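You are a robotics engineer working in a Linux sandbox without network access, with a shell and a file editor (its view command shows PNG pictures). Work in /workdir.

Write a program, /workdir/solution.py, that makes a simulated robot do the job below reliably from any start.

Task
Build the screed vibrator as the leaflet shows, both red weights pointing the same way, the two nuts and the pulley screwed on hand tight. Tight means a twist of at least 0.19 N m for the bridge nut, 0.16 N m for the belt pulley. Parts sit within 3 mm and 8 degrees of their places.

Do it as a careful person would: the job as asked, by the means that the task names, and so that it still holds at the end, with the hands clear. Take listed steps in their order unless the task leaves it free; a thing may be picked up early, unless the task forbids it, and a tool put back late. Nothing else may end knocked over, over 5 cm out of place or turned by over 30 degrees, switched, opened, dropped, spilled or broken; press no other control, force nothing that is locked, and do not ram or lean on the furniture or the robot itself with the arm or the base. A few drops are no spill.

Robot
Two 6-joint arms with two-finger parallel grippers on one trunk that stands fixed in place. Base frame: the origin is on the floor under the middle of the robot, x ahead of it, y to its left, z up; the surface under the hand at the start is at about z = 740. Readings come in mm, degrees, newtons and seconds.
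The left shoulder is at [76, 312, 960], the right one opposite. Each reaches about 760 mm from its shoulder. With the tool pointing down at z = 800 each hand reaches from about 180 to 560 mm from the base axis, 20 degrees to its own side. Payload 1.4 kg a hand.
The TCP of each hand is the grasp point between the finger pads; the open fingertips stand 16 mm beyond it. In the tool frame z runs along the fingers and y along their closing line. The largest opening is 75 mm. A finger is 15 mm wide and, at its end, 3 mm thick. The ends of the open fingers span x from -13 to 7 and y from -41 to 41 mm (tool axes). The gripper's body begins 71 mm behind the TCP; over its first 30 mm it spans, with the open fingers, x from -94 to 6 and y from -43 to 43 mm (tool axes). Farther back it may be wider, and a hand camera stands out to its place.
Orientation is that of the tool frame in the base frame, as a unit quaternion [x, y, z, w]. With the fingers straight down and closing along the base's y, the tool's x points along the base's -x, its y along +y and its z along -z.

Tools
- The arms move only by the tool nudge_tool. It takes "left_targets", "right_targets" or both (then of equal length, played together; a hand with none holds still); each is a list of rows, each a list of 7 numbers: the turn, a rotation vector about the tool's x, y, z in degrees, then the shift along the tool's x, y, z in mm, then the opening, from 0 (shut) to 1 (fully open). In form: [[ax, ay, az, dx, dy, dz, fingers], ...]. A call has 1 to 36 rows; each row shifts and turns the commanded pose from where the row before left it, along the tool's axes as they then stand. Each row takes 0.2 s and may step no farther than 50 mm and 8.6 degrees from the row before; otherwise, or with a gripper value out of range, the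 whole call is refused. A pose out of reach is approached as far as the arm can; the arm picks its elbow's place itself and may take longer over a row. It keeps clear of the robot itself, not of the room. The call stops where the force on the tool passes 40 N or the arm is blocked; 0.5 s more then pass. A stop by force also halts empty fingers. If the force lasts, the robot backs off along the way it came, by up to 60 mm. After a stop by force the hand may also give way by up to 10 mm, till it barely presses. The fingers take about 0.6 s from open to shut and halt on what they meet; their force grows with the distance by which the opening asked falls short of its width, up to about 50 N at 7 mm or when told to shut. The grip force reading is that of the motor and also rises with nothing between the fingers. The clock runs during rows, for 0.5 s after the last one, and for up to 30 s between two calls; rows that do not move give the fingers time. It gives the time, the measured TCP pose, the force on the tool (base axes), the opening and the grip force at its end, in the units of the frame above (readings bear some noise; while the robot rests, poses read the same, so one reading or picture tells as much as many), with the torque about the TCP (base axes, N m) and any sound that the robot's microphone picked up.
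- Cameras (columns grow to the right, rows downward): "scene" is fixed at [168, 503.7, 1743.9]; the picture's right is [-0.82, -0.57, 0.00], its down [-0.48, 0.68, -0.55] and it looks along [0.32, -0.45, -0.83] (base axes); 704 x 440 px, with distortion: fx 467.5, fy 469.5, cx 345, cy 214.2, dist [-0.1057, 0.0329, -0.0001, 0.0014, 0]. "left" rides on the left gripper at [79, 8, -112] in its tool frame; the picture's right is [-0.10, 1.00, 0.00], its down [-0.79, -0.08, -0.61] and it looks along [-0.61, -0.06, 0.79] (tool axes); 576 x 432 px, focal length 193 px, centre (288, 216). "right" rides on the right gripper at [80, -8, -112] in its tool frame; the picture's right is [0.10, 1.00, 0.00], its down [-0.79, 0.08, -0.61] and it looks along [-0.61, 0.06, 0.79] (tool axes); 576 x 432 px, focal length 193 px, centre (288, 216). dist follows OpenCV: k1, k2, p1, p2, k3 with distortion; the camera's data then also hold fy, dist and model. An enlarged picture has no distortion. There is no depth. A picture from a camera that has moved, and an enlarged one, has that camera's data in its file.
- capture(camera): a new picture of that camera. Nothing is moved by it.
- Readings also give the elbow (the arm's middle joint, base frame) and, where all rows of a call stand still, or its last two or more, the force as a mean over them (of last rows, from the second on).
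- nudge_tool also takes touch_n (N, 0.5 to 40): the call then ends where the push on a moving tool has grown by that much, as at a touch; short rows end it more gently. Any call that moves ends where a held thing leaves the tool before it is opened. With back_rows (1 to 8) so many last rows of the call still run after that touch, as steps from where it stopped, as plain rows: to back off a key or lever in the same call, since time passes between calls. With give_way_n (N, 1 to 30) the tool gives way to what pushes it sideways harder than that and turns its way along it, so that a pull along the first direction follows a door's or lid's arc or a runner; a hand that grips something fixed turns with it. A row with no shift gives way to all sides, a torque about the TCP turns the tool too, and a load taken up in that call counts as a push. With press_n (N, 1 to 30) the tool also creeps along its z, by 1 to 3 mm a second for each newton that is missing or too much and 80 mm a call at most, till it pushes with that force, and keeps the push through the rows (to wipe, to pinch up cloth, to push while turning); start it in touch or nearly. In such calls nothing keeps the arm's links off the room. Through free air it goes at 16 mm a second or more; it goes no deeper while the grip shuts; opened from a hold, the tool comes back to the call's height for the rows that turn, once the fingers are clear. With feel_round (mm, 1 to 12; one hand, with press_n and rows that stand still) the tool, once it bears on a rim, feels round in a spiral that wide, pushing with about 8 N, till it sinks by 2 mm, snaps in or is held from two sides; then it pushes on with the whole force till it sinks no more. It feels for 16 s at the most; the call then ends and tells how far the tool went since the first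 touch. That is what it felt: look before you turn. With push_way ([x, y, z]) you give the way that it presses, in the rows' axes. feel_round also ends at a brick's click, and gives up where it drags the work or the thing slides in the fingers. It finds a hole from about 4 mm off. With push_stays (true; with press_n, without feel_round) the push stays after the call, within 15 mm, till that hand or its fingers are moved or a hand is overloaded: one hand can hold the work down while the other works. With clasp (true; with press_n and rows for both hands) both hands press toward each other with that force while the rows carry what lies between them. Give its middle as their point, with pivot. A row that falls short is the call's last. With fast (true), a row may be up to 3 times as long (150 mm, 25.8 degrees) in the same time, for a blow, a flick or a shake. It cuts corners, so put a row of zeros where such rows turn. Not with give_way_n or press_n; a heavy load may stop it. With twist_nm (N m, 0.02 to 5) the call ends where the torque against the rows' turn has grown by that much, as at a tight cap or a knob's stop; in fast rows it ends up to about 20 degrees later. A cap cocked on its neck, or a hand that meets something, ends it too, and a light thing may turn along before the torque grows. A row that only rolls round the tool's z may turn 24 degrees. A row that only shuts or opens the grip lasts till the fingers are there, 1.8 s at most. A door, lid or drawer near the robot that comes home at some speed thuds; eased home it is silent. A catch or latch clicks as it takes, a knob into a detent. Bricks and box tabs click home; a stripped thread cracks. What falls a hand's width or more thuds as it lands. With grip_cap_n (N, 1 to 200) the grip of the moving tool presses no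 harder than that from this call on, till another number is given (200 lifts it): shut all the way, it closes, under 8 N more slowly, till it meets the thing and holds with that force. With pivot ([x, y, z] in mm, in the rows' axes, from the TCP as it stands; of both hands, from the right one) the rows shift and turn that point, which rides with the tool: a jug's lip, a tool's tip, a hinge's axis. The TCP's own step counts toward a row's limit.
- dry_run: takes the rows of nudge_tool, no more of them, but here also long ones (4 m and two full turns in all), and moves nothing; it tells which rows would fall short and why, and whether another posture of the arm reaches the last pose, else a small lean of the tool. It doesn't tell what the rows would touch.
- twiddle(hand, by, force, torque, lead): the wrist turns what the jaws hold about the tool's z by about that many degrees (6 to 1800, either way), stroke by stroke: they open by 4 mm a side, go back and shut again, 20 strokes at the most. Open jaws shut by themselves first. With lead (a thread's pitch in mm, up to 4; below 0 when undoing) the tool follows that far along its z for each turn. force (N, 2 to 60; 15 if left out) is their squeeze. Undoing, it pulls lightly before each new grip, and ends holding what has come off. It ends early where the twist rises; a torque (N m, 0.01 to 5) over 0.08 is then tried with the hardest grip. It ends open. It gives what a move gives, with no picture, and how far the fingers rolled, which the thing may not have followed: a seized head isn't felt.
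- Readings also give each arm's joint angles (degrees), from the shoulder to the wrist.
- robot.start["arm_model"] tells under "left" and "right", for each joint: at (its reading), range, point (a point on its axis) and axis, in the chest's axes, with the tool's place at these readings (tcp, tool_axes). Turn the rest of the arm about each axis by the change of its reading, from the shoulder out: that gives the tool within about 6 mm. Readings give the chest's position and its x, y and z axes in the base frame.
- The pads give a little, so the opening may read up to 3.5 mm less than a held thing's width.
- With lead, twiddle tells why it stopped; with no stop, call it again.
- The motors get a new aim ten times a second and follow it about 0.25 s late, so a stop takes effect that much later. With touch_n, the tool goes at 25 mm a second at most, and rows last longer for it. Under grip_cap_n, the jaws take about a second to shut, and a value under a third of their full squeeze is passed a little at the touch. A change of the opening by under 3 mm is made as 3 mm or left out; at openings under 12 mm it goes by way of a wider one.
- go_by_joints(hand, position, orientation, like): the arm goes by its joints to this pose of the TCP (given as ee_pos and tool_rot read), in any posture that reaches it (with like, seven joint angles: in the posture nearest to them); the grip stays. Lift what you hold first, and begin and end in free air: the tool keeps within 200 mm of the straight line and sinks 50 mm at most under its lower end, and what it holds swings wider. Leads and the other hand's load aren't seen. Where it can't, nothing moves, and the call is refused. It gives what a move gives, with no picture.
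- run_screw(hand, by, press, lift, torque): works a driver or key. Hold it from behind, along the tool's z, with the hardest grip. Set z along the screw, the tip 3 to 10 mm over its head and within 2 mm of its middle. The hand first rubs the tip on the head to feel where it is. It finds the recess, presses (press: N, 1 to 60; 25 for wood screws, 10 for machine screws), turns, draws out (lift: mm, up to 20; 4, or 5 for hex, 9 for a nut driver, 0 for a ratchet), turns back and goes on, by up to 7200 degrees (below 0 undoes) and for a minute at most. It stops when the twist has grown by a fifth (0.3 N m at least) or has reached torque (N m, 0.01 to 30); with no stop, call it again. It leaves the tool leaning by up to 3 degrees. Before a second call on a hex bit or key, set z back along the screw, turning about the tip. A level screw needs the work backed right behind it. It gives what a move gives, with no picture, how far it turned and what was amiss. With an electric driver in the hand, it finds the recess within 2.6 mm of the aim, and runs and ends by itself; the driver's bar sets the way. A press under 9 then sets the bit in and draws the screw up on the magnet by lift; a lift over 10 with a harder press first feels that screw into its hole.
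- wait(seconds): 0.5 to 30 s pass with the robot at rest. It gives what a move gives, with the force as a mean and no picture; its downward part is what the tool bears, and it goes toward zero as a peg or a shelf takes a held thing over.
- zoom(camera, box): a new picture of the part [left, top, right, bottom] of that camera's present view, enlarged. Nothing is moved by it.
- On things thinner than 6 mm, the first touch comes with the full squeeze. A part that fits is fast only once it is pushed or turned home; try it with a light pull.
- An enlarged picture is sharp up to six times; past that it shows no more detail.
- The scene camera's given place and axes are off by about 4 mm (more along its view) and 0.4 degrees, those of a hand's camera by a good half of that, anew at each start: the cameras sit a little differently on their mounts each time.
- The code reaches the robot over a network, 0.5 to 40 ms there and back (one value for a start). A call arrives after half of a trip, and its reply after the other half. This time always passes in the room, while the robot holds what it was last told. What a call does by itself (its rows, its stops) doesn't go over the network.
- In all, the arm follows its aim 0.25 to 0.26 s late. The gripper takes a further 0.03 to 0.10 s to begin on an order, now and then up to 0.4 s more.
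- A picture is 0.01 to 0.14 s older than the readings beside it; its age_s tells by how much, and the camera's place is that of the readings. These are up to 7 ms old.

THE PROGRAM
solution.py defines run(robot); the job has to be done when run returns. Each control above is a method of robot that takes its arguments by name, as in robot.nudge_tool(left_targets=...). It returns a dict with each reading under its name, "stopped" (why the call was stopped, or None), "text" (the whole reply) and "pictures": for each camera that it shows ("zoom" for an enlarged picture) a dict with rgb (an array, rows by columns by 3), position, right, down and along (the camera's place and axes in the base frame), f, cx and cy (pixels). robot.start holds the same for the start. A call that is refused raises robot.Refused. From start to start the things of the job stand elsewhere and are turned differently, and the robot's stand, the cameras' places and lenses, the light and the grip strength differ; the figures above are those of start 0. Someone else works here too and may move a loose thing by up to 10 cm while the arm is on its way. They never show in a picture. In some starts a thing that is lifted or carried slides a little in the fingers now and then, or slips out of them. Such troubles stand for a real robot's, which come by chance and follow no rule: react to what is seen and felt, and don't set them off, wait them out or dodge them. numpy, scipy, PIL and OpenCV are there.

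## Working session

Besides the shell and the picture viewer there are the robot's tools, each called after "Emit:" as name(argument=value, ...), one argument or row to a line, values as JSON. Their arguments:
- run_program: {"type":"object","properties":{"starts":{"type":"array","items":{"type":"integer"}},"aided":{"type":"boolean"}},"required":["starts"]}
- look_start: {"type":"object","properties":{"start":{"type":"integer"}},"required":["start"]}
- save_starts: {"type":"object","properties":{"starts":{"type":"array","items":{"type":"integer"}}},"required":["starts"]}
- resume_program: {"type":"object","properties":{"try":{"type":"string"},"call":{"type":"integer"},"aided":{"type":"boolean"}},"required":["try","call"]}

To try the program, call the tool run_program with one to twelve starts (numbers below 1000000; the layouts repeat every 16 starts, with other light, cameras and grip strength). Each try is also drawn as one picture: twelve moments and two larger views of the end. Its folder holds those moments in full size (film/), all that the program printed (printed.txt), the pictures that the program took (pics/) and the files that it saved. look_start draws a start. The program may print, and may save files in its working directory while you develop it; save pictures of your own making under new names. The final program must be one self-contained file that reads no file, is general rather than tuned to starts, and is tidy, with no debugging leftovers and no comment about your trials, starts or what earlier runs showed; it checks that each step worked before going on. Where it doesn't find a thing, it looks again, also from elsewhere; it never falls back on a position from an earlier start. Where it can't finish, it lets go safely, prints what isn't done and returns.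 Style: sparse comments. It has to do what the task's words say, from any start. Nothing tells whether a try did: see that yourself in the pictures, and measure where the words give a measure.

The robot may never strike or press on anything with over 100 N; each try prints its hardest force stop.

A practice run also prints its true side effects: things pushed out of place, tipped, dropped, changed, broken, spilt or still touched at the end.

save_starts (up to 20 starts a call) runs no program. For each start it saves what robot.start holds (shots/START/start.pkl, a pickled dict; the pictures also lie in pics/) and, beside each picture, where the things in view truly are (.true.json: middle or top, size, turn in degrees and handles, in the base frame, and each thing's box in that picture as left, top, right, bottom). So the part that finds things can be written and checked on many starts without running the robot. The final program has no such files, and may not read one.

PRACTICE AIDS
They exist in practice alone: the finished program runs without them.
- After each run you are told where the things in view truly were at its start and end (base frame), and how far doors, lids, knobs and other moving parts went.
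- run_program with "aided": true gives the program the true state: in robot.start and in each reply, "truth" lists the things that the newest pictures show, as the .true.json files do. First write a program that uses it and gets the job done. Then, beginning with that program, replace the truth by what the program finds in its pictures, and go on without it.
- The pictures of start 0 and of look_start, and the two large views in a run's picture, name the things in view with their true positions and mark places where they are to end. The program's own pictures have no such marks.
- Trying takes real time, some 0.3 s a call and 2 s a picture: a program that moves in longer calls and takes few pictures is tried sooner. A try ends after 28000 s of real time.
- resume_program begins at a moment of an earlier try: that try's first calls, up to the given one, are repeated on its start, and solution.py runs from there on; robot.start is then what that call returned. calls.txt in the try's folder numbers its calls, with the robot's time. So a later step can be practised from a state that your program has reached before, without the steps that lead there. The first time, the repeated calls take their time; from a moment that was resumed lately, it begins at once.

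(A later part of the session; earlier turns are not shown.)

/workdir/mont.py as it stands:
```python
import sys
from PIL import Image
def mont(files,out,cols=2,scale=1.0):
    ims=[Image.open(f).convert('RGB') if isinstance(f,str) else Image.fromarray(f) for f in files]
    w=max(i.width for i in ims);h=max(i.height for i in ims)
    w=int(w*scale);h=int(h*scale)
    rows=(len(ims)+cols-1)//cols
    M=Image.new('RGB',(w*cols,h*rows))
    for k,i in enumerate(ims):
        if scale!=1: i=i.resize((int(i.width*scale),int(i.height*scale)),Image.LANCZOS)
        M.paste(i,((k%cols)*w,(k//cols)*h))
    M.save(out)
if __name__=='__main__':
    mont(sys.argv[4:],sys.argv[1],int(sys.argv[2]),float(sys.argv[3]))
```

Emit:
run_program(
  starts=[16,17,18,20,21,22,23,24,25,27,29,31],
)

```text
start 16: the program ran to its end; ended at 2010 s after 1603 calls; force stops 0; side effects: none; picture: runs/047_start16/film.png
truly, at the start (base frame, mm): sealed bearing middle [527.0, 433.0, 746.0], turned -153.0 degrees; vibrator shaft middle [502.0, 280.0, 791.0], turned -90.0 degrees; eccentric weight middle [395.0, 4.0, 749.0], turned -145.0 degrees; brass spacer middle [337.0, 166.0, 746.0], turned -17.0 degrees; eccentric weight middle [433.0, -167.0, 749.0], turned 69.0 degrees; sealed bearing middle [712.0, 381.0, 746.0], turned 69.0 degrees; bearing bridge middle [572.0, -321.0, 747.0], turned 118.0 degrees; bridge nut middle [421.0, 115.0, 746.0], turned 77.0 degrees; bridge nut middle [514.0, 329.0, 746.0], turned 152.0 degrees; belt pulley middle [401.0, -424.0, 750.0], turned -50.0 degrees
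truly, at the end (base frame, mm): sealed bearing middle [520.0, 50.0, 765.0], turned 175.0 degrees; eccentric weight middle [503.0, 49.0, 786.0], turned -90.0 degrees; brass spacer middle [520.0, 50.0, 802.0], turned 4.0 degrees; eccentric weight middle [503.0, 50.0, 817.0], turned -90.0 degrees; sealed bearing middle [520.0, 49.0, 834.0], turned 34.0 degrees; bearing bridge middle [520.0, 50.0, 838.0], turned -90.0 degrees; bridge nut middle [520.0, -22.0, 851.0], turned 117.0 degrees; bridge nut middle [520.0, 122.0, 851.0], turned 157.0 degrees; belt pulley middle [520.0, 50.0, 860.0], turned 93.0 degrees
c0 107; c1 196; c2 242; c3 316; c4 380; c5 491; c6 701; bridge: the bridge cannot be fitted as it sits in the fingers
c7 863; c8 1110; c9 1327; c10 1602; time 1946

start 17: the program ran to its end; ended at 459 s after 497 calls; force stops 0; side effects: none; picture: runs/047_start17/film.png
truly, at the start (base frame, mm): sealed bearing middle [368.0, -189.0, 746.0], turned -147.0 degrees; vibrator shaft middle [500.0, 295.0, 791.0], turned -40.0 degrees; eccentric weight middle [468.0, -70.0, 749.0], turned -127.0 degrees; brass spacer middle [692.0, -26.0, 746.0], turned 28.0 degrees; eccentric weight middle [542.0, -315.0, 749.0], turned 58.0 degrees; sealed bearing middle [544.0, 69.0, 746.0], turned -29.0 degrees; bearing bridge middle [580.0, -544.0, 747.0], turned -155.0 degrees; bridge nut middle [559.0, 395.0, 746.0], turned 64.0 degrees; bridge nut middle [502.0, 338.0, 746.0], turned 79.0 degrees; belt pulley middle [421.0, -316.0, 750.0], turned -79.0 degrees
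truly, at the end (base frame, mm): sealed bearing middle [570.0, -100.0, 765.0], turned -149.0 degrees; vibrator shaft middle [570.0, -101.0, 817.0], turned -154.0 degrees; eccentric weight middle [468.0, -70.0, 749.0], turned -127.0 degrees; brass spacer middle [692.0, -26.0, 746.0], turned 28.0 degrees; eccentric weight middle [542.0, -315.0, 749.0], turned 58.0 degrees; sealed bearing middle [544.0, 69.0, 746.0], turned -29.0 degrees; bearing bridge middle [580.0, -544.0, 747.0], turned -155.0 degrees; bridge nut middle [559.0, 395.0, 746.0], turned 64.0 degrees; bridge nut middle [502.0, 338.0, 746.0], turned 79.0 degrees; belt pulley middle [421.0, -316.0, 750.0], turned -79.0 degrees
c0 101; c1 176; shaft: the shaft does not go home
shaft: the shaft does not go home
shaft: the shaft does not go home
shaft: the shaft does not go home
shaft: the shaft does not go home
shaft: the shaft does not go home
shaft: the shaft does not go home
shaft: the shaft does not go home
GAVE UP the shaft could not be fitted
time 520

start 18: the program ran to its end; ended at 1998 s after 1631 calls; force stops 0; side effects: none; picture: runs/047_start18/film.png
truly, at the start (base frame, mm): sealed bearing middle [488.0, 550.0, 746.0], turned -97.0 degrees; vibrator shaft middle [565.0, 128.0, 791.0], turned 2.0 degrees; eccentric weight middle [603.0, -108.0, 749.0], turned 167.0 degrees; brass spacer middle [417.0, 344.0, 746.0], turned 23.0 degrees; eccentric weight middle [437.0, -261.0, 749.0], turned 49.0 degrees; sealed bearing middle [271.0, 606.0, 746.0], turned -95.0 degrees; bearing bridge middle [663.0, 104.0, 747.0], turned 103.0 degrees; bridge nut middle [618.0, 530.0, 746.0], turned -159.0 degrees; bridge nut middle [356.0, 537.0, 746.0], turned 148.0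 degrees; belt pulley middle [458.0, 79.0, 750.0], turned 42.0 degrees; shaft block middle [600.0, 450.0, 755.0], turned -90.0 degrees
truly, at the end (base frame, mm): sealed bearing middle [520.0, 250.0, 834.0], turned -134.0 degrees; vibrator shaft middle [520.0, 250.0, 810.0], turned 31.0 degrees; eccentric weight middle [503.0, 249.0, 817.0], turned -89.0 degrees; brass spacer middle [520.0, 250.0, 802.0], turned 15.0 degrees; eccentric weight middle [503.0, 250.0, 786.0], turned -89.0 degrees; sealed bearing middle [520.0, 250.0, 765.0], turned -155.0 degrees; bearing bridge middle [520.0, 250.0, 838.0], turned 90.0 degrees; bridge nut middle [520.0, 322.0, 851.0], turned -67.0 degrees; bridge nut middle [520.0, 178.0, 851.0], turned 156.0 degrees; belt pulley middle [520.0, 250.0, 860.0], turned 91.0 degrees
c0 105; c1 165; c2 238; lower weight: the weight is not where it was
lower weight: the weight slipped out
c3 350; c4 475; c5 585; c6 674; bridge: the bridge is not in the fingers
c7 907; c8 1155; c9 1387; c10 1630; time 1995

start 20: the program ran to its end; ended at 455 s after 499 calls; force stops 0; side effects: none; picture: runs/047_start20/film.png
truly, at the start (base frame, mm): sealed bearing middle [497.0, 176.0, 746.0], turned -120.0 degrees; vibrator shaft middle [681.0, 179.0, 791.0], turned 63.0 degrees; eccentric weight middle [394.0, 1.0, 749.0], turned 71.0 degrees; brass spacer middle [462.0, 392.0, 746.0], turned 53.0 degrees; eccentric weight middle [657.0, -5.0, 749.0], turned -47.0 degrees; sealed bearing middle [598.0, 382.0, 746.0], turned -3.0 degrees; bearing bridge middle [560.0, -299.0, 747.0], turned 142.0 degrees; bridge nut middle [420.0, 145.0, 746.0], turned -128.0 degrees; bridge nut middle [367.0, 271.0, 746.0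], turned 77.0 degrees; belt pulley middle [475.0, -94.0, 750.0], turned 122.0 degrees
truly, at the end (base frame, mm): sealed bearing middle [497.0, 176.0, 746.0], turned -120.0 degrees; vibrator shaft middle [520.0, 51.0, 816.0], turned 32.0 degrees; eccentric weight middle [394.0, 1.0, 749.0], turned 71.0 degrees; brass spacer middle [462.0, 392.0, 746.0], turned 53.0 degrees; eccentric weight middle [657.0, -5.0, 749.0], turned -47.0 degrees; sealed bearing middle [520.0, 50.0, 765.0], turned -29.0 degrees; bearing bridge middle [560.0, -299.0, 747.0], turned 142.0 degrees; bridge nut middle [420.0, 145.0, 746.0], turned -128.0 degrees; bridge nut middle [367.0, 271.0, 746.0], turned 77.0 degrees; belt pulley middle [475.0, -94.0, 750.0], turned 122.0 degrees
c0 102; c1 193; shaft: the shaft does not go home
shaft: the shaft does not go home
shaft: the shaft does not go home
shaft: the shaft does not go home
shaft: the shaft does not go home
shaft: the shaft does not go home
shaft: the shaft does not go home
shaft: the shaft does not go home
GAVE UP the shaft could not be fitted
time 505

start 21: the program ran to its end; ended at 834 s after 778 calls; force stops 0; side effects: wj nut1 is still touched; picture: runs/047_start21/film.png
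truly, at the start (base frame, mm): sealed bearing middle [326.0, 330.0, 746.0], turned -138.0 degrees; vibrator shaft middle [141.0, 747.0, 791.0], turned -59.0 degrees; eccentric weight middle [293.0, 258.0, 749.0], turned 128.0 degrees; brass spacer middle [267.0, 662.0, 746.0], turned 33.0 degrees; eccentric weight middle [503.0, 183.0, 749.0], turned 156.0 degrees; sealed bearing middle [283.0, 842.0, 746.0], turned 149.0 degrees; bearing bridge middle [527.0, 394.0, 747.0], turned 129.0 degrees; bridge nut middle [71.0, 790.0, 746.0], turned 21.0 degrees; bridge nut middle [279.0, 423.0, 746.0], turned 69.0 degrees; belt pulley middle [707.0, 101.0, 750.0], turned 147.0 degrees; shaft block middle [318.0, 601.0, 755.0], turned -45.0 degrees
truly, at the end (base frame, mm): vibrator shaft middle [403.0, 403.0, 810.0], turned -105.0 degrees; eccentric weight middle [391.0, 391.0, 817.0], turned -45.0 degrees; brass spacer middle [403.0, 403.0, 802.0], turned 29.0 degrees; eccentric weight middle [391.0, 391.0, 786.0], turned -45.0 degrees; sealed bearing middle [403.0, 403.0, 765.0], turned 104.0 degrees; bearing bridge middle [404.0, 403.0, 838.0], turned 135.0 degrees; bridge nut middle [122.0, 561.0, 1039.0], turned -16.0 degrees; bridge nut middle [279.0, 423.0, 746.0], turned 69.0 degrees; belt pulley middle [707.0, 101.0, 750.0], turned 147.0 degrees; shaft block middle [318.0, 601.0, 755.0], turned -45.0 degrees
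c0 90; c1 157; c2 207; c3 269; c4 338; c5 417; c6 499; c7 579; first nut: the first nut does not go on
first nut: the nut cannot be fitted as it sits in the fingers
first nut: there is no place to put the nut down
first nut: there is no place to put the nut down
first nut: there is no place to put the nut down
first nut: there is no place to put the nut down
first nut: there is no place to put the nut down
first nut: there is no place to put the nut down
GAVE UP the first nut could not be fitted
time 828

start 22: the program ran to its end; ended at 2272 s after 1837 calls; force stops 0; side effects: none; picture: runs/047_start22/film.png
truly, at the start (base frame, mm): sealed bearing middle [368.0, 191.0, 746.0], turned 134.0 degrees; vibrator shaft middle [420.0, -145.0, 752.0], turned 179.0 degrees; eccentric weight middle [382.0, -125.0, 749.0], turned -11.0 degrees; brass spacer middle [368.0, -1.0, 746.0], turned 115.0 degrees; eccentric weight middle [472.0, -258.0, 749.0], turned -173.0 degrees; sealed bearing middle [450.0, 312.0, 746.0], turned 25.0 degrees; bearing bridge middle [671.0, -362.0, 747.0], turned 124.0 degrees; bridge nut middle [528.0, 19.0, 746.0], turned 22.0 degrees; bridge nut middle [458.0, 151.0, 746.0], turned -154.0 degrees; belt pulley middle [418.0, -514.0, 750.0], turned 7.0 degrees
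truly, at the end (base frame, mm): sealed bearing middle [520.0, -100.0, 765.0], turned 92.0 degrees; vibrator shaft middle [520.0, -100.0, 810.0], turned -93.0 degrees; eccentric weight middle [503.0, -100.0, 786.0], turned -93.0 degrees; brass spacer middle [520.0, -101.0, 802.0], turned 65.0 degrees; eccentric weight middle [503.0, -100.0, 817.0], turned -93.0 degrees; sealed bearing middle [521.0, -100.0, 834.0], turned 0.0 degrees; bearing bridge middle [520.0, -100.0, 838.0], turned -90.0 degrees; bridge nut middle [520.0, -28.0, 851.0], turned 51.0 degrees; bridge nut middle [520.0, -172.0, 851.0], turned -121.0 degrees; belt pulley middle [520.0, -100.0, 860.0], turned 136.0 degrees
c0 188; c1 277; c2 415; c3 490; c4 597; c5 662; c6 843; c7 1012; first nut: the fingers did not get around the nut
c8 1291; c9 1593; c10 1836; time 2228

start 23: the program ran to its end; ended at 2024 s after 1599 calls; force stops 0; side effects: none; picture: runs/047_start23/film.png
truly, at the start (base frame, mm): sealed bearing middle [417.0, 105.0, 746.0], turned 115.0 degrees; vibrator shaft middle [407.0, 263.0, 791.0], turned -14.0 degrees; eccentric weight middle [327.0, -126.0, 749.0], turned -85.0 degrees; brass spacer middle [502.0, 175.0, 746.0], turned 72.0 degrees; eccentric weight middle [524.0, -93.0, 749.0], turned 103.0 degrees; sealed bearing middle [546.0, 500.0, 746.0], turned -139.0 degrees; bearing bridge middle [684.0, -260.0, 747.0], turned 1.0 degrees; bridge nut middle [490.0, 281.0, 746.0], turned -122.0 degrees; bridge nut middle [398.0, 334.0, 746.0], turned -160.0 degrees; belt pulley middle [467.0, -338.0, 750.0], turned 137.0 degrees
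truly, at the end (base frame, mm): sealed bearing middle [520.0, 50.0, 765.0], turned 157.0 degrees; vibrator shaft middle [520.0, 50.0, 810.0], turned -29.0 degrees; eccentric weight middle [503.0, 50.0, 786.0], turned -89.0 degrees; brass spacer middle [520.0, 50.0, 802.0], turned 135.0 degrees; eccentric weight middle [503.0, 50.0, 817.0], turned -89.0 degrees; sealed bearing middle [521.0, 50.0, 834.0], turned 178.0 degrees; bearing bridge middle [520.0, 50.0, 838.0], turned 90.0 degrees; bridge nut middle [520.0, 122.0, 851.0], turned -90.0 degrees; bridge nut middle [520.0, -22.0, 851.0], turned 180.0 degrees; belt pulley middle [520.0, 50.0, 860.0], turned -88.0 degrees
c0 107; c1 188; c2 240; c3 333; c4 426; c5 533; c6 635; c7 744; c8 1018; c9 1278; c10 1598; time 1916

start 24: the program ran to its end; ended at 2201 s after 1831 calls; force stops 0; side effects: none; picture: runs/047_start24/film.png
truly, at the start (base frame, mm): sealed bearing middle [526.0, 280.0, 746.0], turned -175.0 degrees; vibrator shaft middle [459.0, 431.0, 791.0], turned 7.0 degrees; eccentric weight middle [325.0, -32.0, 749.0], turned 148.0 degrees; brass spacer middle [521.0, 143.0, 746.0], turned 95.0 degrees; eccentric weight middle [425.0, -66.0, 749.0], turned 112.0 degrees; sealed bearing middle [619.0, 83.0, 746.0], turned 47.0 degrees; bearing bridge middle [597.0, -154.0, 747.0], turned -27.0 degrees; bridge nut middle [393.0, 56.0, 746.0], turned 110.0 degrees; bridge nut middle [405.0, 350.0, 746.0], turned -148.0 degrees; belt pulley middle [414.0, -350.0, 750.0], turned -84.0 degrees; shaft block middle [600.0, 200.0, 755.0], turned -90.0 degrees
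truly, at the end (base frame, mm): sealed bearing middle [520.0, 0.0, 765.0], turned 164.0 degrees; vibrator shaft middle [520.0, 0.0, 810.0], turned -37.0 degrees; eccentric weight middle [503.0, 2.0, 786.0], turned -97.0 degrees; brass spacer middle [520.0, 0.0, 802.0], turned 87.0 degrees; eccentric weight middle [503.0, 2.0, 817.0], turned -97.0 degrees; sealed bearing middle [520.0, 0.0, 834.0], turned 37.0 degrees; bearing bridge middle [520.0, 0.0, 838.0], turned 90.0 degrees; bridge nut middle [520.0, -72.0, 851.0], turned 118.0 degrees; bridge nut middle [520.0, 72.0, 851.0], turned -134.0 degrees; belt pulley middle [520.0, 0.0, 860.0], turned 11.0 degrees
c0 109; c1 195; shaft: the hand does not come to rest at its aim
c2 343; c3 425; spacer: the spacer is not where it was
spacer: the spacer is not where it was
c4 559; c5 682; c6 807; c7 941; c8 1190; c9 1539; c10 1830; time 2136

start 25: the program ran to its end; ended at 2291 s after 1860 calls; force stops 0; side effects: none; picture: runs/047_start25/film.png
truly, at the start (base frame, mm): sealed bearing middle [483.0, 30.0, 746.0], turned 27.0 degrees; vibrator shaft middle [600.0, -133.0, 791.0], turned -96.0 degrees; eccentric weight middle [369.0, -232.0, 749.0], turned -180.0 degrees; brass spacer middle [346.0, 289.0, 746.0], turned -15.0 degrees; eccentric weight middle [569.0, -250.0, 749.0], turned -1.0 degrees; sealed bearing middle [624.0, 329.0, 746.0], turned -16.0 degrees; bearing bridge middle [671.0, -350.0, 747.0], turned -95.0 degrees; bridge nut middle [412.0, 98.0, 746.0], turned 22.0 degrees; bridge nut middle [443.0, 176.0, 746.0], turned -142.0 degrees; belt pulley middle [541.0, -519.0, 750.0], turned 124.0 degrees
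truly, at the end (base frame, mm): sealed bearing middle [520.0, -100.0, 765.0], turned -46.0 degrees; vibrator shaft middle [520.0, -100.0, 810.0], turned -96.0 degrees; eccentric weight middle [503.0, -98.0, 817.0], turned -96.0 degrees; brass spacer middle [520.0, -100.0, 802.0], turned -98.0 degrees; eccentric weight middle [503.0, -98.0, 786.0], turned -96.0 degrees; sealed bearing middle [521.0, -100.0, 834.0], turned -49.0 degrees; bearing bridge middle [520.0, -100.0, 838.0], turned -90.0 degrees; bridge nut middle [520.0, -172.0, 851.0], turned 69.0 degrees; bridge nut middle [520.0, -28.0, 851.0], turned -124.0 degrees; belt pulley middle [520.0, -100.0, 860.0], turned -101.0 degrees
c0 104; c1 176; shaft: the shaft sits askew in the fingers
c2 259; c3 330; spacer: the spacer does not go on
spacer: the spacer does not go on
c4 716; c5 773; upper bearing: the bearing is not where it was
c6 929; bridge: there is no room to take the bridge
bridge: there is no room to take the bridge
c7 1137; c8 1366; c9 1618; c10 1859; time 2272

start 27: the program ran to its end; ended at 1777 s after 1415 calls; force stops 0; side effects: none; picture: runs/047_start27/film.png
truly, at the start (base frame, mm): sealed bearing middle [304.0, 154.0, 746.0], turned 48.0 degrees; vibrator shaft middle [410.0, 239.0, 791.0], turned -103.0 degrees; eccentric weight middle [405.0, 113.0, 749.0], turned -15.0 degrees; brass spacer middle [484.0, 532.0, 746.0], turned -33.0 degrees; eccentric weight middle [539.0, -109.0, 749.0], turned 53.0 degrees; sealed bearing middle [481.0, 403.0, 746.0], turned -146.0 degrees; bearing bridge middle [583.0, -354.0, 747.0], turned 150.0 degrees; bridge nut middle [563.0, 492.0, 746.0], turned 125.0 degrees; bridge nut middle [749.0, 374.0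, 746.0], turned -22.0 degrees; belt pulley middle [372.0, -232.0, 750.0], turned -130.0 degrees
truly, at the end (base frame, mm): sealed bearing middle [520.0, 150.0, 834.0], turned 89.0 degrees; vibrator shaft middle [520.0, 149.0, 810.0], turned -92.0 degrees; eccentric weight middle [503.0, 150.0, 786.0], turned -92.0 degrees; brass spacer middle [520.0, 149.0, 802.0], turned -57.0 degrees; eccentric weight middle [503.0, 150.0, 817.0], turned -92.0 degrees; sealed bearing middle [520.0, 150.0, 765.0], turned -177.0 degrees; bearing bridge middle [520.0, 149.0, 838.0], turned -90.0 degrees; bridge nut middle [520.0, 78.0, 851.0], turned 95.0 degrees; bridge nut middle [520.0, 222.0, 851.0], turned -28.0 degrees; belt pulley middle [520.0, 149.0, 860.0], turned -36.0 degrees
c0 104; c1 176; c2 231; c3 293; c4 365; c5 467; c6 547; c7 681; c8 918; c9 1169; c10 1414; time 1744

start 29: the program ran to its end; ended at 2271 s after 1801 calls; force stops 0; side effects: none; picture: runs/047_start29/film.png
truly, at the start (base frame, mm): sealed bearing middle [383.0, 136.0, 746.0], turned 75.0 degrees; vibrator shaft middle [672.0, 280.0, 791.0], turned 6.0 degrees; eccentric weight middle [393.0, -275.0, 749.0], turned 27.0 degrees; brass spacer middle [597.0, 64.0, 746.0], turned 162.0 degrees; eccentric weight middle [378.0, -127.0, 749.0], turned -145.0 degrees; sealed bearing middle [437.0, 60.0, 746.0], turned 177.0 degrees; bearing bridge middle [539.0, -236.0, 747.0], turned -9.0 degrees; bridge nut middle [763.0, 328.0, 746.0], turned -158.0 degrees; bridge nut middle [587.0, 244.0, 746.0], turned -126.0 degrees; belt pulley middle [603.0, -395.0, 750.0], turned -92.0 degrees
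truly, at the end (base frame, mm): sealed bearing middle [520.0, -50.0, 765.0], turned 45.0 degrees; vibrator shaft middle [520.0, -50.0, 810.0], turned -34.0 degrees; eccentric weight middle [503.0, -49.0, 817.0], turned -94.0 degrees; brass spacer middle [520.0, -50.0, 802.0], turned 173.0 degrees; eccentric weight middle [503.0, -49.0, 786.0], turned -94.0 degrees; sealed bearing middle [521.0, -50.0, 834.0], turned 178.0 degrees; bearing bridge middle [520.0, -50.0, 838.0], turned 90.0 degrees; bridge nut middle [520.0, 22.0, 851.0], turned -135.0 degrees; bridge nut middle [520.0, -122.0, 851.0], turned -119.0 degrees; belt pulley middle [520.0, -50.0, 860.0], turned 5.0 degrees
c0 111; c1 206; c2 270; lower weight: the weight is not where it was
lower weight: the weight is not where it was
c3 362; c4 477; upper weight: the weight slipped out
upper weight: the upper weight is not seen at its place
c5 628; c6 799; c7 937; c8 1199; c9 1527; c10 1800; time 2250

start 31: the program ran to its end; ended at 1189 s after 1032 calls; force stops 0; side effects: wj nut1 is still touched; picture: runs/047_start31/film.png
truly, at the start (base frame, mm): sealed bearing middle [372.0, 308.0, 746.0], turned 124.0 degrees; vibrator shaft middle [486.0, 400.0, 791.0], turned -115.0 degrees; eccentric weight middle [421.0, 133.0, 749.0], turned -112.0 degrees; brass spacer middle [39.0, 542.0, 746.0], turned 30.0 degrees; eccentric weight middle [613.0, 162.0, 749.0], turned 103.0 degrees; sealed bearing middle [159.0, 460.0, 746.0], turned 136.0 degrees; bearing bridge middle [575.0, 422.0, 747.0], turned 142.0 degrees; bridge nut middle [389.0, 528.0, 746.0], turned 71.0 degrees; bridge nut middle [471.0, 535.0, 746.0], turned -152.0 degrees; belt pulley middle [687.0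, 102.0, 750.0], turned 19.0 degrees; shaft block middle [283.0, 636.0, 755.0], turned -45.0 degrees
truly, at the end (base frame, mm): sealed bearing middle [368.0, 438.0, 765.0], turned 149.0 degrees; vibrator shaft middle [368.0, 438.0, 810.0], turned -99.0 degrees; eccentric weight middle [357.0, 425.0, 786.0], turned -39.0 degrees; brass spacer middle [368.0, 438.0, 802.0], turned -9.0 degrees; eccentric weight middle [357.0, 425.0, 817.0], turned -39.0 degrees; sealed bearing middle [367.0, 438.0, 834.0], turned 177.0 degrees; bearing bridge middle [368.0, 438.0, 838.0], turned 135.0 degrees; bridge nut middle [130.0, 551.0, 1039.0], turned 164.0 degrees; bridge nut middle [419.0, 387.0, 851.0], turned -110.0 degrees; belt pulley middle [687.0, 102.0, 750.0], turned 19.0 degrees; shaft block middle [283.0, 636.0, 755.0], turned -45.0 degrees
c0 85; c1 175; c2 241; c3 308; c4 383; c5 501; c6 583; c7 722; c8 954; second nut: the nut is not where it was
second nut: the nut is not where it was
second nut: the nut cannot be fitted as it sits in the fingers
second nut: there is no place to put the nut down
second nut: there is no place to put the nut down
second nut: there is no place to put the nut down
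second nut: there is no place to put the nut down
second nut: there is no place to put the nut down
GAVE UP the second nut could not be fitted
time 1126
```

```bash
cd /workdir
for s in 17 20; do awk '/DONE 1/{f=1} f{print}' runs/047_start$s/log.txt | head -42 | grep -v "swinging" | cut -c1-150; done
```

```text
[176 294s] DONE 1 lower bearing
[176 294s] plan shaft [511.7  274.56] left move 61.02 gap 7.0 tilt 22.0 to [290.   0.] 0.0
[180 300s] sight shaft 13 0.77 1.0 [-0.57  5.04 -3.76]
[188 303s] sight shaft 6 0.8 1.0 [ 0.27 -1.03 -0.47]
[206 311s] grip error [0.01 0.39 0.9 ] [-0.01  0.08  0.17]
[210 314s] held shaft 0.71 0.82 [0.29 0.54 0.28] [ 0.62  0.63 -0.39] 18.6
[213 317s] held shaft 0.83 0.82 [ 0.12 -0.02 -0.34] [-0.02  0.27  0.44] 18.6
[224 328s] put down shaft [288.96  -0.33 740.75] -60.13
[225 330s] plan shaft [288.96  -0.33] right fit 30.76 gap 7.0 tilt 22.0 to [ 569.93 -121.79] 0.0
[229 335s] sight shaft 13 0.83 1.0 [-0.42  9.72  0.4 ]
[237 339s] sight shaft 6 0.86 1.0 [ 1.15 -1.04  0.13]
[257 346s] grip error [-1.12 -1.06  0.31] [-0.02  0.18  0.11]
[261 350s] held shaft 0.85 0.89 [-0.56 -0.36  0.41] [-0.08  0.39  0.12] 18.6
[264 354s] orient 0.86 0.82 [ 0.34 -0.07  0.63] [ 0.08 -0.22 -0.06]
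[265 355s] held shaft 0.77 0.89 [ 0.02 -0.06  0.04] [-0.02 -0.    0.11] 18.6
[269 358s] orient 0.88 0.8 [ 0.64 -1.23 -0.06] [ 0.02 -0.08 -0.09]
[269 358s] aim [6.09 0.59 1.8 ] [ 0.3  -0.56  0.08]
[272 360s] orient 0.86 0.83 [-0.12 -0.11 -0.17] [-0.   -0.01 -0.  ]
[272 360s] aim [-2.71 -0.51 -6.02] [-0.24  0.75 -0.06]
[275 363s] orient 0.86 0.82 [-0.44  0.2  -0.3 ] [-0.01  0.05  0.02]
[275 363s] aim [-1.67  0.45 -3.46] [-0.19  0.33  0.07]
[278 365s] orient 0.87 0.81 [0.09 0.22 0.33] [ 0.   -0.03  0.01]
[278 365s] aim [1.34 1.55 3.18] [-0.   -0.15  0.1 ]
[281 367s] orient 0.88 0.81 [-0.24  0.77 -0.02] [0.01 0.02 0.06]
[281 367s] aim [ 0.13  0.92 -0.7 ] [-0.09 -0.12  0.01]
[282 368s] held shaft 0.79 0.89 [ 0.01 -0.05 -0.08] [-0.09 -0.03  0.03] 18.6
[288 375s] orient 0.87 0.81 [-0.88  0.15 -1.77] [-0.09  0.23  0.03]
[288 375s] sink shaft 0 5.36 [0.07 1.16 6.66] [ 0.19  0.32 -0.  ]
[292 379s] orient 0.85 0.79 [ 0.28 -0.41 -0.26] [ 0.05  0.01 -0.  ]
[292 379s] sink shaft 3 6.66 [0.02 0.73 6.63] [0.33 0.03 2.32]
[295 382s] orient 0.87 0.82 [-0.89  0.89 -0.13] [-0.16  0.    0.05]
[295 382s] sink shaft -6 6.63 [0.38 0.85 6.2 ] [ 0.02  0.33 -3.24]
[298 386s] orient 0.86 0.79 [ 0.5  -1.03 -0.16] [ 0.13  0.04 -0.07]
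[193 282s] DONE 1 lower bearing
[193 282s] plan shaft [685.79 190.98] left move 55.19 gap 7.0 tilt 44.0 to [365. 500.] 0.0
[197 284s] sight shaft 13 0.9 1.0 [-0.08 -0.01 -1.35]
[204 287s] sight shaft 6 0.87 1.0 [-0.65 -1.1   0.49]
[211 293s] grip error [-0.36  0.09 -0.86] [-0.07  0.07  0.02]
[216 297s] held shaft 0.51 0.77 [-13.33  -0.29   7.37] [-1.34  7.16  1.4 ] 15.0
[219 303s] held shaft 0.45 0.8 [-0.44  0.08 -0.  ] [ 0.04 -0.15  0.13] 15.0
[231 311s] put down shaft [374.5  505.3  739.41] 29.87
[232 312s] plan shaft [374.5 505.3] left fit 30.99 gap 7.0 tilt 22.0 to [525.78  57.21] 0.0
[235 314s] sight shaft 13 0.88 1.0 [-0.93 -0.29 -1.31]
[245 319s] sight shaft 6 0.87 1.0 [-0.47  0.54 -0.1 ]
[257 324s] grip error [-0.16  0.5  -0.19] [-0.09  0.16  0.11]
[261 327s] held shaft 0.82 0.83 [ 0.24 -0.09  0.29] [-0.05  0.46  0.33] 18.5
[264 331s] orient 0.86 0.76 [0.73 0.75 0.61] [-0.15 -0.19  0.19]
[265 332s] held shaft 0.69 0.84 [-1.2   0.49 -1.64] [ 0.44  1.11 -0.05] 18.5
[269 335s] orient 0.85 0.81 [-0.88 -1.99 -0.07] [ 0.01 -0.02 -0.2 ]
[269 335s] aim [-1.67 -5.02 -4.59] [-0.13  0.24 -0.31]
[272 337s] orient 0.86 0.8 [-0.49 -0.55 -0.24] [-0.01  0.   -0.09]
[272 337s] aim [-2.28 -1.07 -4.57] [ 0.37  0.37 -0.4 ]
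[275 339s] orient 0.87 0.79 [-0.03  0.02 -0.04] [0.01 0.02 0.03]
[275 339s] aim [ 1.   -0.47 -0.37] [0.03 0.02 0.29]
[278 342s] orient 0.88 0.79 [0.07 0.26 0.09] [ 0.01  0.02 -0.01]
[278 342s] aim [0.23 0.59 0.52] [0.07 0.14 0.27]
[279 342s] held shaft 0.84 0.84 [ 1.79 -0.06 -1.24] [-0.06 -1.58  0.18] 18.5
[283 345s] orient 0.86 0.79 [0.29 0.22 0.04] [ 0.01 -0.02  0.02]
[283 345s] aim [-0.96  1.5   0.81] [0.08 0.01 0.16]
[286 347s] orient 0.87 0.79 [-0.12  0.25 -0.06] [ 0.02 -0.01  0.01]
[286 347s] aim [1.7  0.22 2.28] [-0.11 -0.43  0.13]
[290 350s] orient 0.86 0.8 [0.32 0.07 0.01] [-0.01 -0.01  0.03]
[290 350s] aim [-0.08  0.26 -0.25] [ 0.05  0.09 -0.08]
```

```bash
cd /workdir; awk '/DONE 7/{f=1} f{print}' runs/047_start21/log.txt | grep -v "swinging\|orient" | head -60 | cut -c1-150; echo; awk '/DONE 8/{f=1} f{print}' runs/047_start31/log.txt | grep -v "swinging" | head -50 | cut -c1-150
```

```text
[579 645s] DONE 7 bridge
[579 646s] plan nut [ 73.42 794.91] left fit 19.89 gap 7.0 tilt 22.0 to [458.41 355.08] 120
[582 649s] sight nut 13 0.97 1.0 [-1.41  0.02 13.26]
[594 654s] sight nut 6 0.77 1.0 [ 0.21 -0.3   0.44]
[619 665s] grip error [-0.57  0.67  1.52] [ 0.17  0.07 -0.04]
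[623 669s] held nut 0.96 0.78 [ 0.1  -0.01 -0.09] [ 1.08 -1.13  0.02] 23.0
[627 676s] held nut 0.83 0.78 [ 0.04  0.   -0.04] [-0.06 -0.04 -0.01] 23.0
[630 679s] aim [ 0.19 -1.12 -3.98] [-0.15  0.2   0.  ]
[633 681s] aim [-0.38 -0.43 -0.37] [-0.18  0.38 -0.12]
[634 682s] held nut 0.81 0.78 [-0.06 -0.05  0.04] [-0.03  0.11  0.01] 23.0
[639 687s] sink first nut 0 14.14 [ 0.88  0.3  14.81] [ 0.39 -0.47  0.11]
[644 691s] sink first nut 3 14.81 [ 0.3   0.21 14.42] [ 0.46 -0.42  2.94]
[647 694s] sink first nut -6 14.42 [ 0.72 -0.24 14.77] [ 0.71 -0.25 -2.7 ]
[650 696s] sink first nut 6 14.77 [ 0.56  0.33 14.43] [ 0.61 -0.23  3.02]
[655 701s] held nut 0.8 0.78 [-0.04 -0.09  0.07] [-0.07  0.04 -0.03] 23.0
[659 705s] aim [-1.76 -0.97 -7.64] [-0.25  0.75 -0.03]
[662 708s] aim [-0.13 -0.33  0.47] [ 0.12 -0.06 -0.23]
[663 708s] held nut 0.79 0.78 [-0.04 -0.02  0.02] [-0.02  0.07  0.09] 23.0
[668 713s] sink first nut 0 14.06 [ 0.06  0.4  14.56] [-0.22  0.09  0.31]
[671 715s] sink first nut 3 14.56 [-0.23  0.51 14.67] [-0.28 -0.04  2.96]
[675 719s] sink first nut -6 14.67 [ 0.39  0.26 14.44] [-0.01  0.1  -2.64]
[678 722s] sink first nut 6 14.44 [-0.78 -1.46 12.49] [-0.57  0.14  2.9 ]
[683 730s] held nut 0.82 0.78 [-0.36 -0.58  0.22] [ 0.42 -0.18 -0.57] 23.0
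[686 733s] aim [-2.65 -1.53 -8.25] [-0.06  1.14 -0.23]
[689 735s] aim [ 0.94 -0.4  -0.51] [-0.03 -0.02  0.31]
[692 738s] aim [-0.46  0.16  1.13] [ 0.14 -0.2  -0.05]
[693 739s] held nut 0.81 0.78 [ 0.14  0.22 -0.16] [ 0.08 -0.06  0.03] 23.0
[698 744s] sink first nut 0 13.95 [ 1.07 -0.35 14.49] [ 0.15 -0.38 -0.08]
[701 747s] sink first nut 3 14.49 [ 0.76  0.02 14.69] [ 0.14 -0.37  2.53]
[704 749s] sink first nut -6 14.69 [ 1.46 -0.94 14.3 ] [ 0.16 -0.09 -3.39]
[707 753s] sink first nut 6 14.3 [ 0.84 -0.62 14.43] [-0.   -0.06  2.26]
[709 756s] PRINT first nut: the first nut does not go on
[714 764s] held nut 0.9 0.78 [0.7  0.74 0.53] [ 1.61 -2.93  0.33] 23.0
[724 773s] put down nut [166.68 651.89 740.44] 14.86
[725 774s] plan nut [166.68 651.89] left fit 19.34 gap 7.0 tilt 22.0 to [458.41 355.08] 120
[728 776s] sight nut 13 0.86 1.0 [-0.52  1.43  7.23]
[737 780s] sight nut 6 0.79 1.0 [ 0.2  0.1 -0.4]
[743 783s] grip error [-0.39  0.05  0.6 ] [-0.07 -0.01 -0.33]
[748 788s] held nut 0.86 0.78 [-0.34 -0.39 -0.24] [1.06 0.43 0.04] 23.0
[752 795s] held nut 0.87 0.78 [ 0.03  0.01 -0.02] [-0.02 -0.06  0.08] 23.0
[755 798s] aim [ 1.16 -0.7  -0.04] [ 0.01 -0.14 -0.44]
[759 802s] aim [-0.79 -0.32 -0.61] [-0.16  0.02  0.16]
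[762 805s] aim [0.25 0.04 1.35] [-0.12  0.02  0.06]
[763 805s] held nut 0.85 0.99 [2.44 4.42 5.21] [-26.56  15.9   -0.55] 23.0
[763 805s] PRINT first nut: the nut cannot be fitted as it sits in the fingers
[765 808s] PRINT first nut: there is no place to put the nut down
[767 811s] PRINT first nut: there is no place to put the nut down
[769 813s] PRINT first nut: there is no place to put the nut down
[771 816s] PRINT first nut: there is no place to put the nut down
[773 818s] PRINT first nut: there is no place to put the nut down
[775 821s] PRINT first nut: there is no place to put the nut down
[775 821s] PRINT GAVE UP the first nut could not be fitted
[778 828s] PRINT time 828

[954 1045s] DONE 8 first nut
[954 1046s] plan nut [382.34 522.85] left fit 11.22 gap 7.0 tilt 15.0 to [313.67 485.7 ] 120
[957 1048s] orient 0.86 0.46 [ 1.27 -0.11  1.74] [ 0.03 -0.25 -0.11]
[958 1049s] sight nut 13 0.05 1.0 [-0.25 -1.77  0.01]
[959 1049s] sight nut 40 0.0 0.0 [-0.  0.  0.]
[959 1049s] PRINT second nut: the nut is not where it was
[966 1056s] blob [284.13 631.92 750.48] 71.95 block 0.87
[967 1060s] blob [389.21 526.18 750.48] 13.61 nut 0.98
[968 1064s] blob [348.15 357.1  750.48] 24.49 nut 0.21
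[969 1068s] blob [384.6  318.12 750.48] 14.01 shaft 0.48
[970 1071s] blob [495.57 310.76 750.48] 17.38 nut 0.13
[970 1072s] plan nut [386.9  523.57] left fit 12.1 gap 7.0 tilt 22.0 to [313.67 485.7 ] 120
[973 1075s] orient 0.83 0.45 [1.56 1.28 1.85] [ 0.13 -0.26  0.1 ]
[974 1075s] sight nut 13 0.06 0.64 [-8.34 -3.26 -4.81]
[975 1076s] sight nut 40 0.0 0.0 [-6.03 39.49 12.  ]
[975 1076s] PRINT second nut: the nut is not where it was
[982 1082s] blob [388.86 526.54 750.48] 14.11 nut 0.99
[983 1084s] blob [431.62 315.72 750.48] 8.33 shaft 0.2
[983 1084s] plan nut [386.58 523.97] left fit 10.1 gap 7.0 tilt 22.0 to [313.67 485.7 ] 120
[986 1087s] orient 0.83 0.68 [0.57 0.71 1.96] [-0.09 -0.01  0.03]
[987 1088s] sight nut 13 0.99 1.0 [-1.3   0.37 -0.19]
[994 1091s] sight nut 6 0.97 1.0 [0.02 0.22 0.33]
[1007 1097s] grip error [-0.45 -0.04  0.65] [-0.05  0.15  0.02]
[1011 1100s] held nut 0.94 0.78 [ 0.24 -0.27 -0.05] [ 0.14 -0.32 -0.04] 23.1
[1014 1105s] orient 0.87 0.77 [ 1.08 -0.03  0.32] [ 0.22 -0.1  -0.15]
[1015 1105s] held nut 0.86 0.78 [-0.09  0.15  0.06] [ 0.17  0.25 -0.13] 23.1
[1018 1108s] orient 0.86 0.74 [0.19 0.66 0.29] [-0.02  0.    0.1 ]
[1018 1108s] aim [-0.19 -0.31 -0.05] [-0.22 -0.07  0.15]
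[1019 1108s] held nut 1.0 0.99 [ 2.36 -4.06  3.31] [26.76 15.21 -0.13] 23.0
[1019 1108s] PRINT second nut: the nut cannot be fitted as it sits in the fingers
[1021 1111s] PRINT second nut: there is no place to put the nut down
[1023 1114s] PRINT second nut: there is no place to put the nut down
[1025 1116s] PRINT second nut: there is no place to put the nut down
[1027 1119s] PRINT second nut: there is no place to put the nut down
[1029 1121s] PRINT second nut: there is no place to put the nut down
[1029 1121s] PRINT GAVE UP the second nut could not be fitted
[1032 1126s] PRINT time 1126
```

```bash
cd /workdir; python3 mont.py v/m.png 3 0.55 runs/047_start31/k/1015_held.jpg runs/047_start31/k/1019_held.jpg runs/047_start21/k/0763_held.jpg runs/047_start31/k/0958_sight.jpg runs/047_start17/k/0288_orient.jpg runs/047_start20/k/0216_held.jpg; for s in 17 20; do awk '/DONE 1/{f=1} f{print}' runs/047_start$s/log.txt | grep "sink\|gauge\|\] shaft" | head -9 | cut -c1-150; done
```

```text
[288 375s] sink shaft 0 5.36 [0.07 1.16 6.66] [ 0.19  0.32 -0.  ]
[292 379s] sink shaft 3 6.66 [0.02 0.73 6.63] [0.33 0.03 2.32]
[295 382s] sink shaft -6 6.63 [0.38 0.85 6.2 ] [ 0.02  0.33 -3.24]
[298 386s] sink shaft 6 6.2 [0.12 0.59 5.84] [0.12 0.12 2.37]
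[304 392s] shaft 0.51 0.87 [ 1.29 -1.54  0.09] [-4.08 -2.59 -2.2 ] top [-2.86  5.3 ] yaw -95.76
[305 392s] gauge shaft 0.81 1.0 [0.15 0.2  6.16] [0.55 0.23 0.85]
[307 394s] shaft 0.49 0.87 [ 1.33 -1.51  0.07] [-4.09 -2.62 -0.56] top [-2.98  5.29] yaw -95.38
[308 394s] gauge shaft 0.8 1.0 [-0.24  0.96  4.96] [0.42 0.07 0.28]
[310 396s] shaft 0.48 0.9 [-0.25  1.34  0.06] [-1.92 -1.44 -0.36] top [-2.63  4.53] yaw -95.44
[297 358s] sink shaft 0 5.13 [ 0.92 -0.17  5.99] [ 0.02 -0.82  0.17]
[300 361s] sink shaft 3 5.99 [ 0.76 -0.06  5.98] [-0.27 -0.75  2.54]
[303 365s] sink shaft -6 5.98 [ 0.73 -0.12  5.63] [ 0.09 -0.78 -2.98]
[306 368s] sink shaft 6 5.63 [ 0.81 -0.1   5.03] [-0.49 -0.87  2.46]
[313 374s] shaft 0.55 0.86 [-1.52  0.3   0.11] [-0.38  3.96  0.38] top [5.04 0.95] yaw -27.06
[314 375s] gauge shaft 0.85 1.0 [0.88 0.31 4.63] [-0.4  -0.79  0.02]
[316 376s] shaft 0.54 0.86 [-1.99  0.32  0.11] [-0.37  4.33 -0.06] top [5.18 0.93] yaw -27.11
[317 377s] gauge shaft 0.85 1.0 [0.9  0.26 4.52] [-0.38 -0.78  0.09]
[319 379s] shaft 0.56 0.86 [-1.99  0.29  0.12] [-0.38  4.34 -0.03] top [5.2  0.91] yaw -27.05
```

View /workdir/v/m.png

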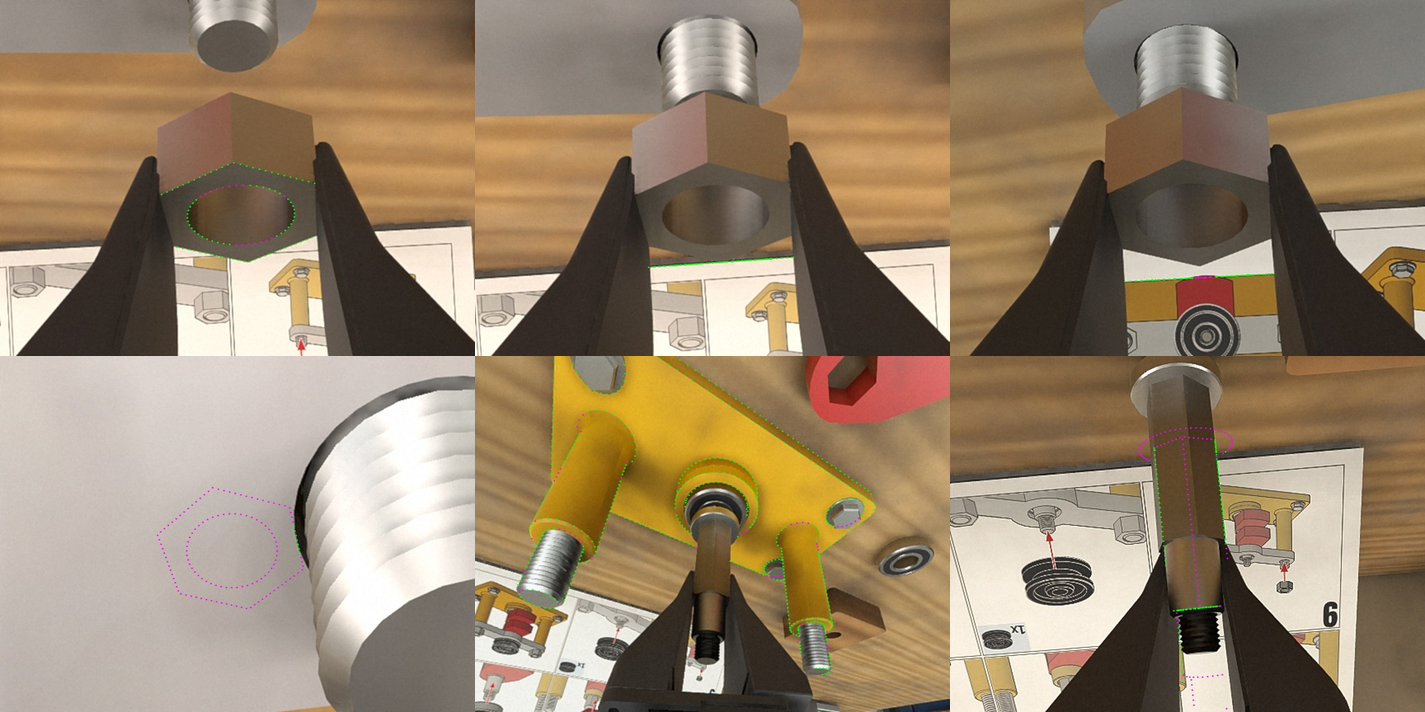

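```bash
cd /workdir; for s in 16 18 22 23 24 25 27 29 31; do echo "== $s"; grep "sink first nut\|sink second nut\|sink pulley\|sink shaft\|sink bridge\|right shaft\|REACH\|stopped" runs/047_start$s/log.txt | sed 's/^\[\([0-9]*\) [0-9]*s\]/\1/; s/\] \[.*//' | cut -c1-110; done
```

```text
== 16
235 sink shaft 0 -2.84 [ 1.31 -1.49 -1.22
721 right shaft [7.24 0.86 0.  ] 3.2 [-8.4  1.2  9.5]
800 right shaft [1.83 0.31 0.  ] 2.69 [-8.6  1.3  8.6]
855 sink bridge 0 -1.15 [-0.13  0.45  0.66
911 sink first nut 0 11.18 [-0.59  0.06 12.4 
1146 sink second nut 0 11.55 [ 0.19  0.02 11.93
1409 sink pulley 0 4.34 [-0.51 -0.03  5.39
== 18
231 sink shaft 0 -1.66 [ 0.62 -1.24 -0.7 
273 stopped right stopped in row 25 (right hand): the held thing left the tool; the commanded pose is now the 
696 right shaft [6.42 0.02 0.  ] 2.08 [-8.7 -0.4 10.5]
725 right shaft [6.19 0.23 0.  ] 1.75 [-7.  -0.5 10.3]
760 stopped left stopped in row 1 (left hand): the held thing left the tool; the commanded pose is now the mea
787 right shaft [6.33 0.15 0.  ] 4.27 [-14.1   0.6   9.2]
810 right shaft [3.67 0.04 0.  ] 3.97 [-9.3 -0.6  8.7]
900 sink bridge 0 -0.48 [-0.17 -1.06  0.57
947 sink first nut 0 11.21 [-0.02 -0.59 11.87
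1201 sink second nut 0 10.62 [-0.44 -0.01 11.25
1435 sink pulley 0 4.69 [0.19 0.13 5.48
== 22
408 sink shaft 0 -1.85 [-0.52  0.32 -1.  
865 right shaft [5.69 0.36 0.  ] 2.49 [-8.7 -1.7  9. ]
892 right shaft [ 2.29 -0.44  0.  ] 2.51 [-16.   -3.2   7.4]
1005 sink bridge 0 -0.46 [0.32 0.74 0.75
1100 sink first nut 0 10.55 [ 0.1   0.55 11.33
1397 sink second nut 0 11.2 [-0.02 -0.1  11.66
1632 sink pulley 0 4.24 [0.42 0.36 5.21
== 23
233 sink shaft 0 -1.86 [ 0.66 -0.91 -1.01
658 right shaft [5.58 0.36 0.  ] 17.44 [-10.6   4.5   3.6]
678 right shaft [ 4.72 -0.19  0.  ] 16.0 [-4.7  1.9  4. ]
730 sink bridge 0 18.88 [-0.24  0.35 12.7 
737 sink bridge 0.6 -1.17 [ 0.24 -0.33  0.46
822 sink first nut 0 9.44 [-0.15 -0.24 11.48
1068 sink second nut 0 14.15 [ 0.21 -1.59 15.23
1071 sink second nut 3 15.23 [ 0.3  -1.58 15.22
1074 sink second nut -6 15.22 [-0.63 -1.39 15.19
1077 sink second nut 6 15.19 [-0.17 -0.88 15.21
1098 sink second nut 0 11.61 [-0.91  1.12 12.48
1384 sink pulley 0 4.78 [0.34 0.36 5.68
== 24
336 sink shaft 0 -1.42 [ 1.33 -0.42 -0.79
828 right shaft [7.51 0.1  0.  ] 9.53 [-8.8 -3.5  8.8]
851 right shaft [9.64 0.81 0.  ] 6.49 [-4.1 -0.2 12.9]
924 sink bridge 0 8.68 [ 0.13 -0.41  9.21
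927 sink bridge 0.6 9.21 [ 0.16 -0.55  9.12
930 sink bridge -1.2 9.12 [ 0.14 -0.02  9.17
933 sink bridge 1.2 9.17 [ 0.21 -0.65  9.12
989 sink first nut 0 10.73 [ 0.05 -0.56 11.85
1237 sink second nut 0 14.0 [ 0.28 -2.33 14.65
1241 sink second nut 3 14.65 [ 0.29 -2.1  14.68
1244 sink second nut -6 14.68 [ 0.27 -2.73 14.75
1247 sink second nut 6 14.75 [ 0.35 -1.81 14.72
1271 sink second nut 0 14.13 [ 0.48 -1.02 14.64
1274 sink second nut 3 14.64 [ 0.81 -0.74 14.32
1277 sink second nut -6 14.32 [ 0.31 -1.69 13.98
1305 sink second nut 0 11.78 [-0.82  0.43 12.42
1582 sink pulley 0 4.78 [0.37 0.51 5.71
== 25
251 sink shaft 0 -2.3 [ 0.48  0.09 -0.99
1130 sink bridge 0 -0.43 [-0.31 -0.43  0.45
1183 sink first nut 0 10.67 [ 0.48  0.53 11.22
1415 sink second nut 0 11.14 [-0.29  0.5  11.08
1658 sink pulley 0 4.16 [0.76 0.28 5.09
== 27
224 sink shaft 0 -2.28 [ 0.15 -1.01 -1.05
568 right shaft [6.83 2.17 0.  ] 2.8 [-8.8 -0.3  8.1]
674 sink bridge 0 -1.5 [0.51 0.47 0.95
728 sink first nut 0 11.57 [-0.99 -0.14 12.69
1004 sink second nut 0 10.54 [ 0.09  0.02 11.42
1231 sink pulley 0 4.1 [-0.58 -1.45  5.48
1362 stopped left stopped in row 6 (left hand): the arm was blocked; the commanded pose is now the measured on
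1382 stopped left stopped in row 6 (left hand): the arm was blocked; the commanded pose is now the measured on
== 29
263 sink shaft 0 -2.88 [ 1.53  0.05 -0.91
537 stopped right stopped in row 5 (right hand): the held thing left the tool; the commanded pose is now the m
828 right shaft [7.49 0.54 0.  ] 13.58 [ 0.1 -0.4  2.1]
863 right shaft [1.82 0.59 0.  ] -9.17 [-2.9  0.1  8.3]
930 sink bridge 0 0.06 [-0.39  0.7   0.51
1007 sink first nut 0 10.91 [ 0.18  1.18 11.38
1273 sink second nut 0 13.79 [-2.45 -3.97 13.99
1312 sink second nut 0 10.69 [-0.44  0.84 11.68
1585 sink pulley 0 4.09 [1.07 0.31 5.34
== 31
234 sink shaft 0 -1.95 [ 0.95 -0.76 -1.55
605 right shaft [4.55 5.32 0.  ] 2.29 [-4.4 -6.  11.7]
629 right shaft [4.47 5.24 0.  ] 2.65 [-7.6 -7.2 11.3]
706 sink bridge 0 8.84 [-0.06 -0.32  9.98
709 sink bridge 0.6 9.98 [-0.11 -0.24  9.8 
712 sink bridge -1.2 9.8 [-0.45 -0.66  9.71
715 sink bridge 1.2 9.71 [-0.13 -0.34  9.63
769 sink first nut 0 11.34 [-1.05 -0.15 12.06
```

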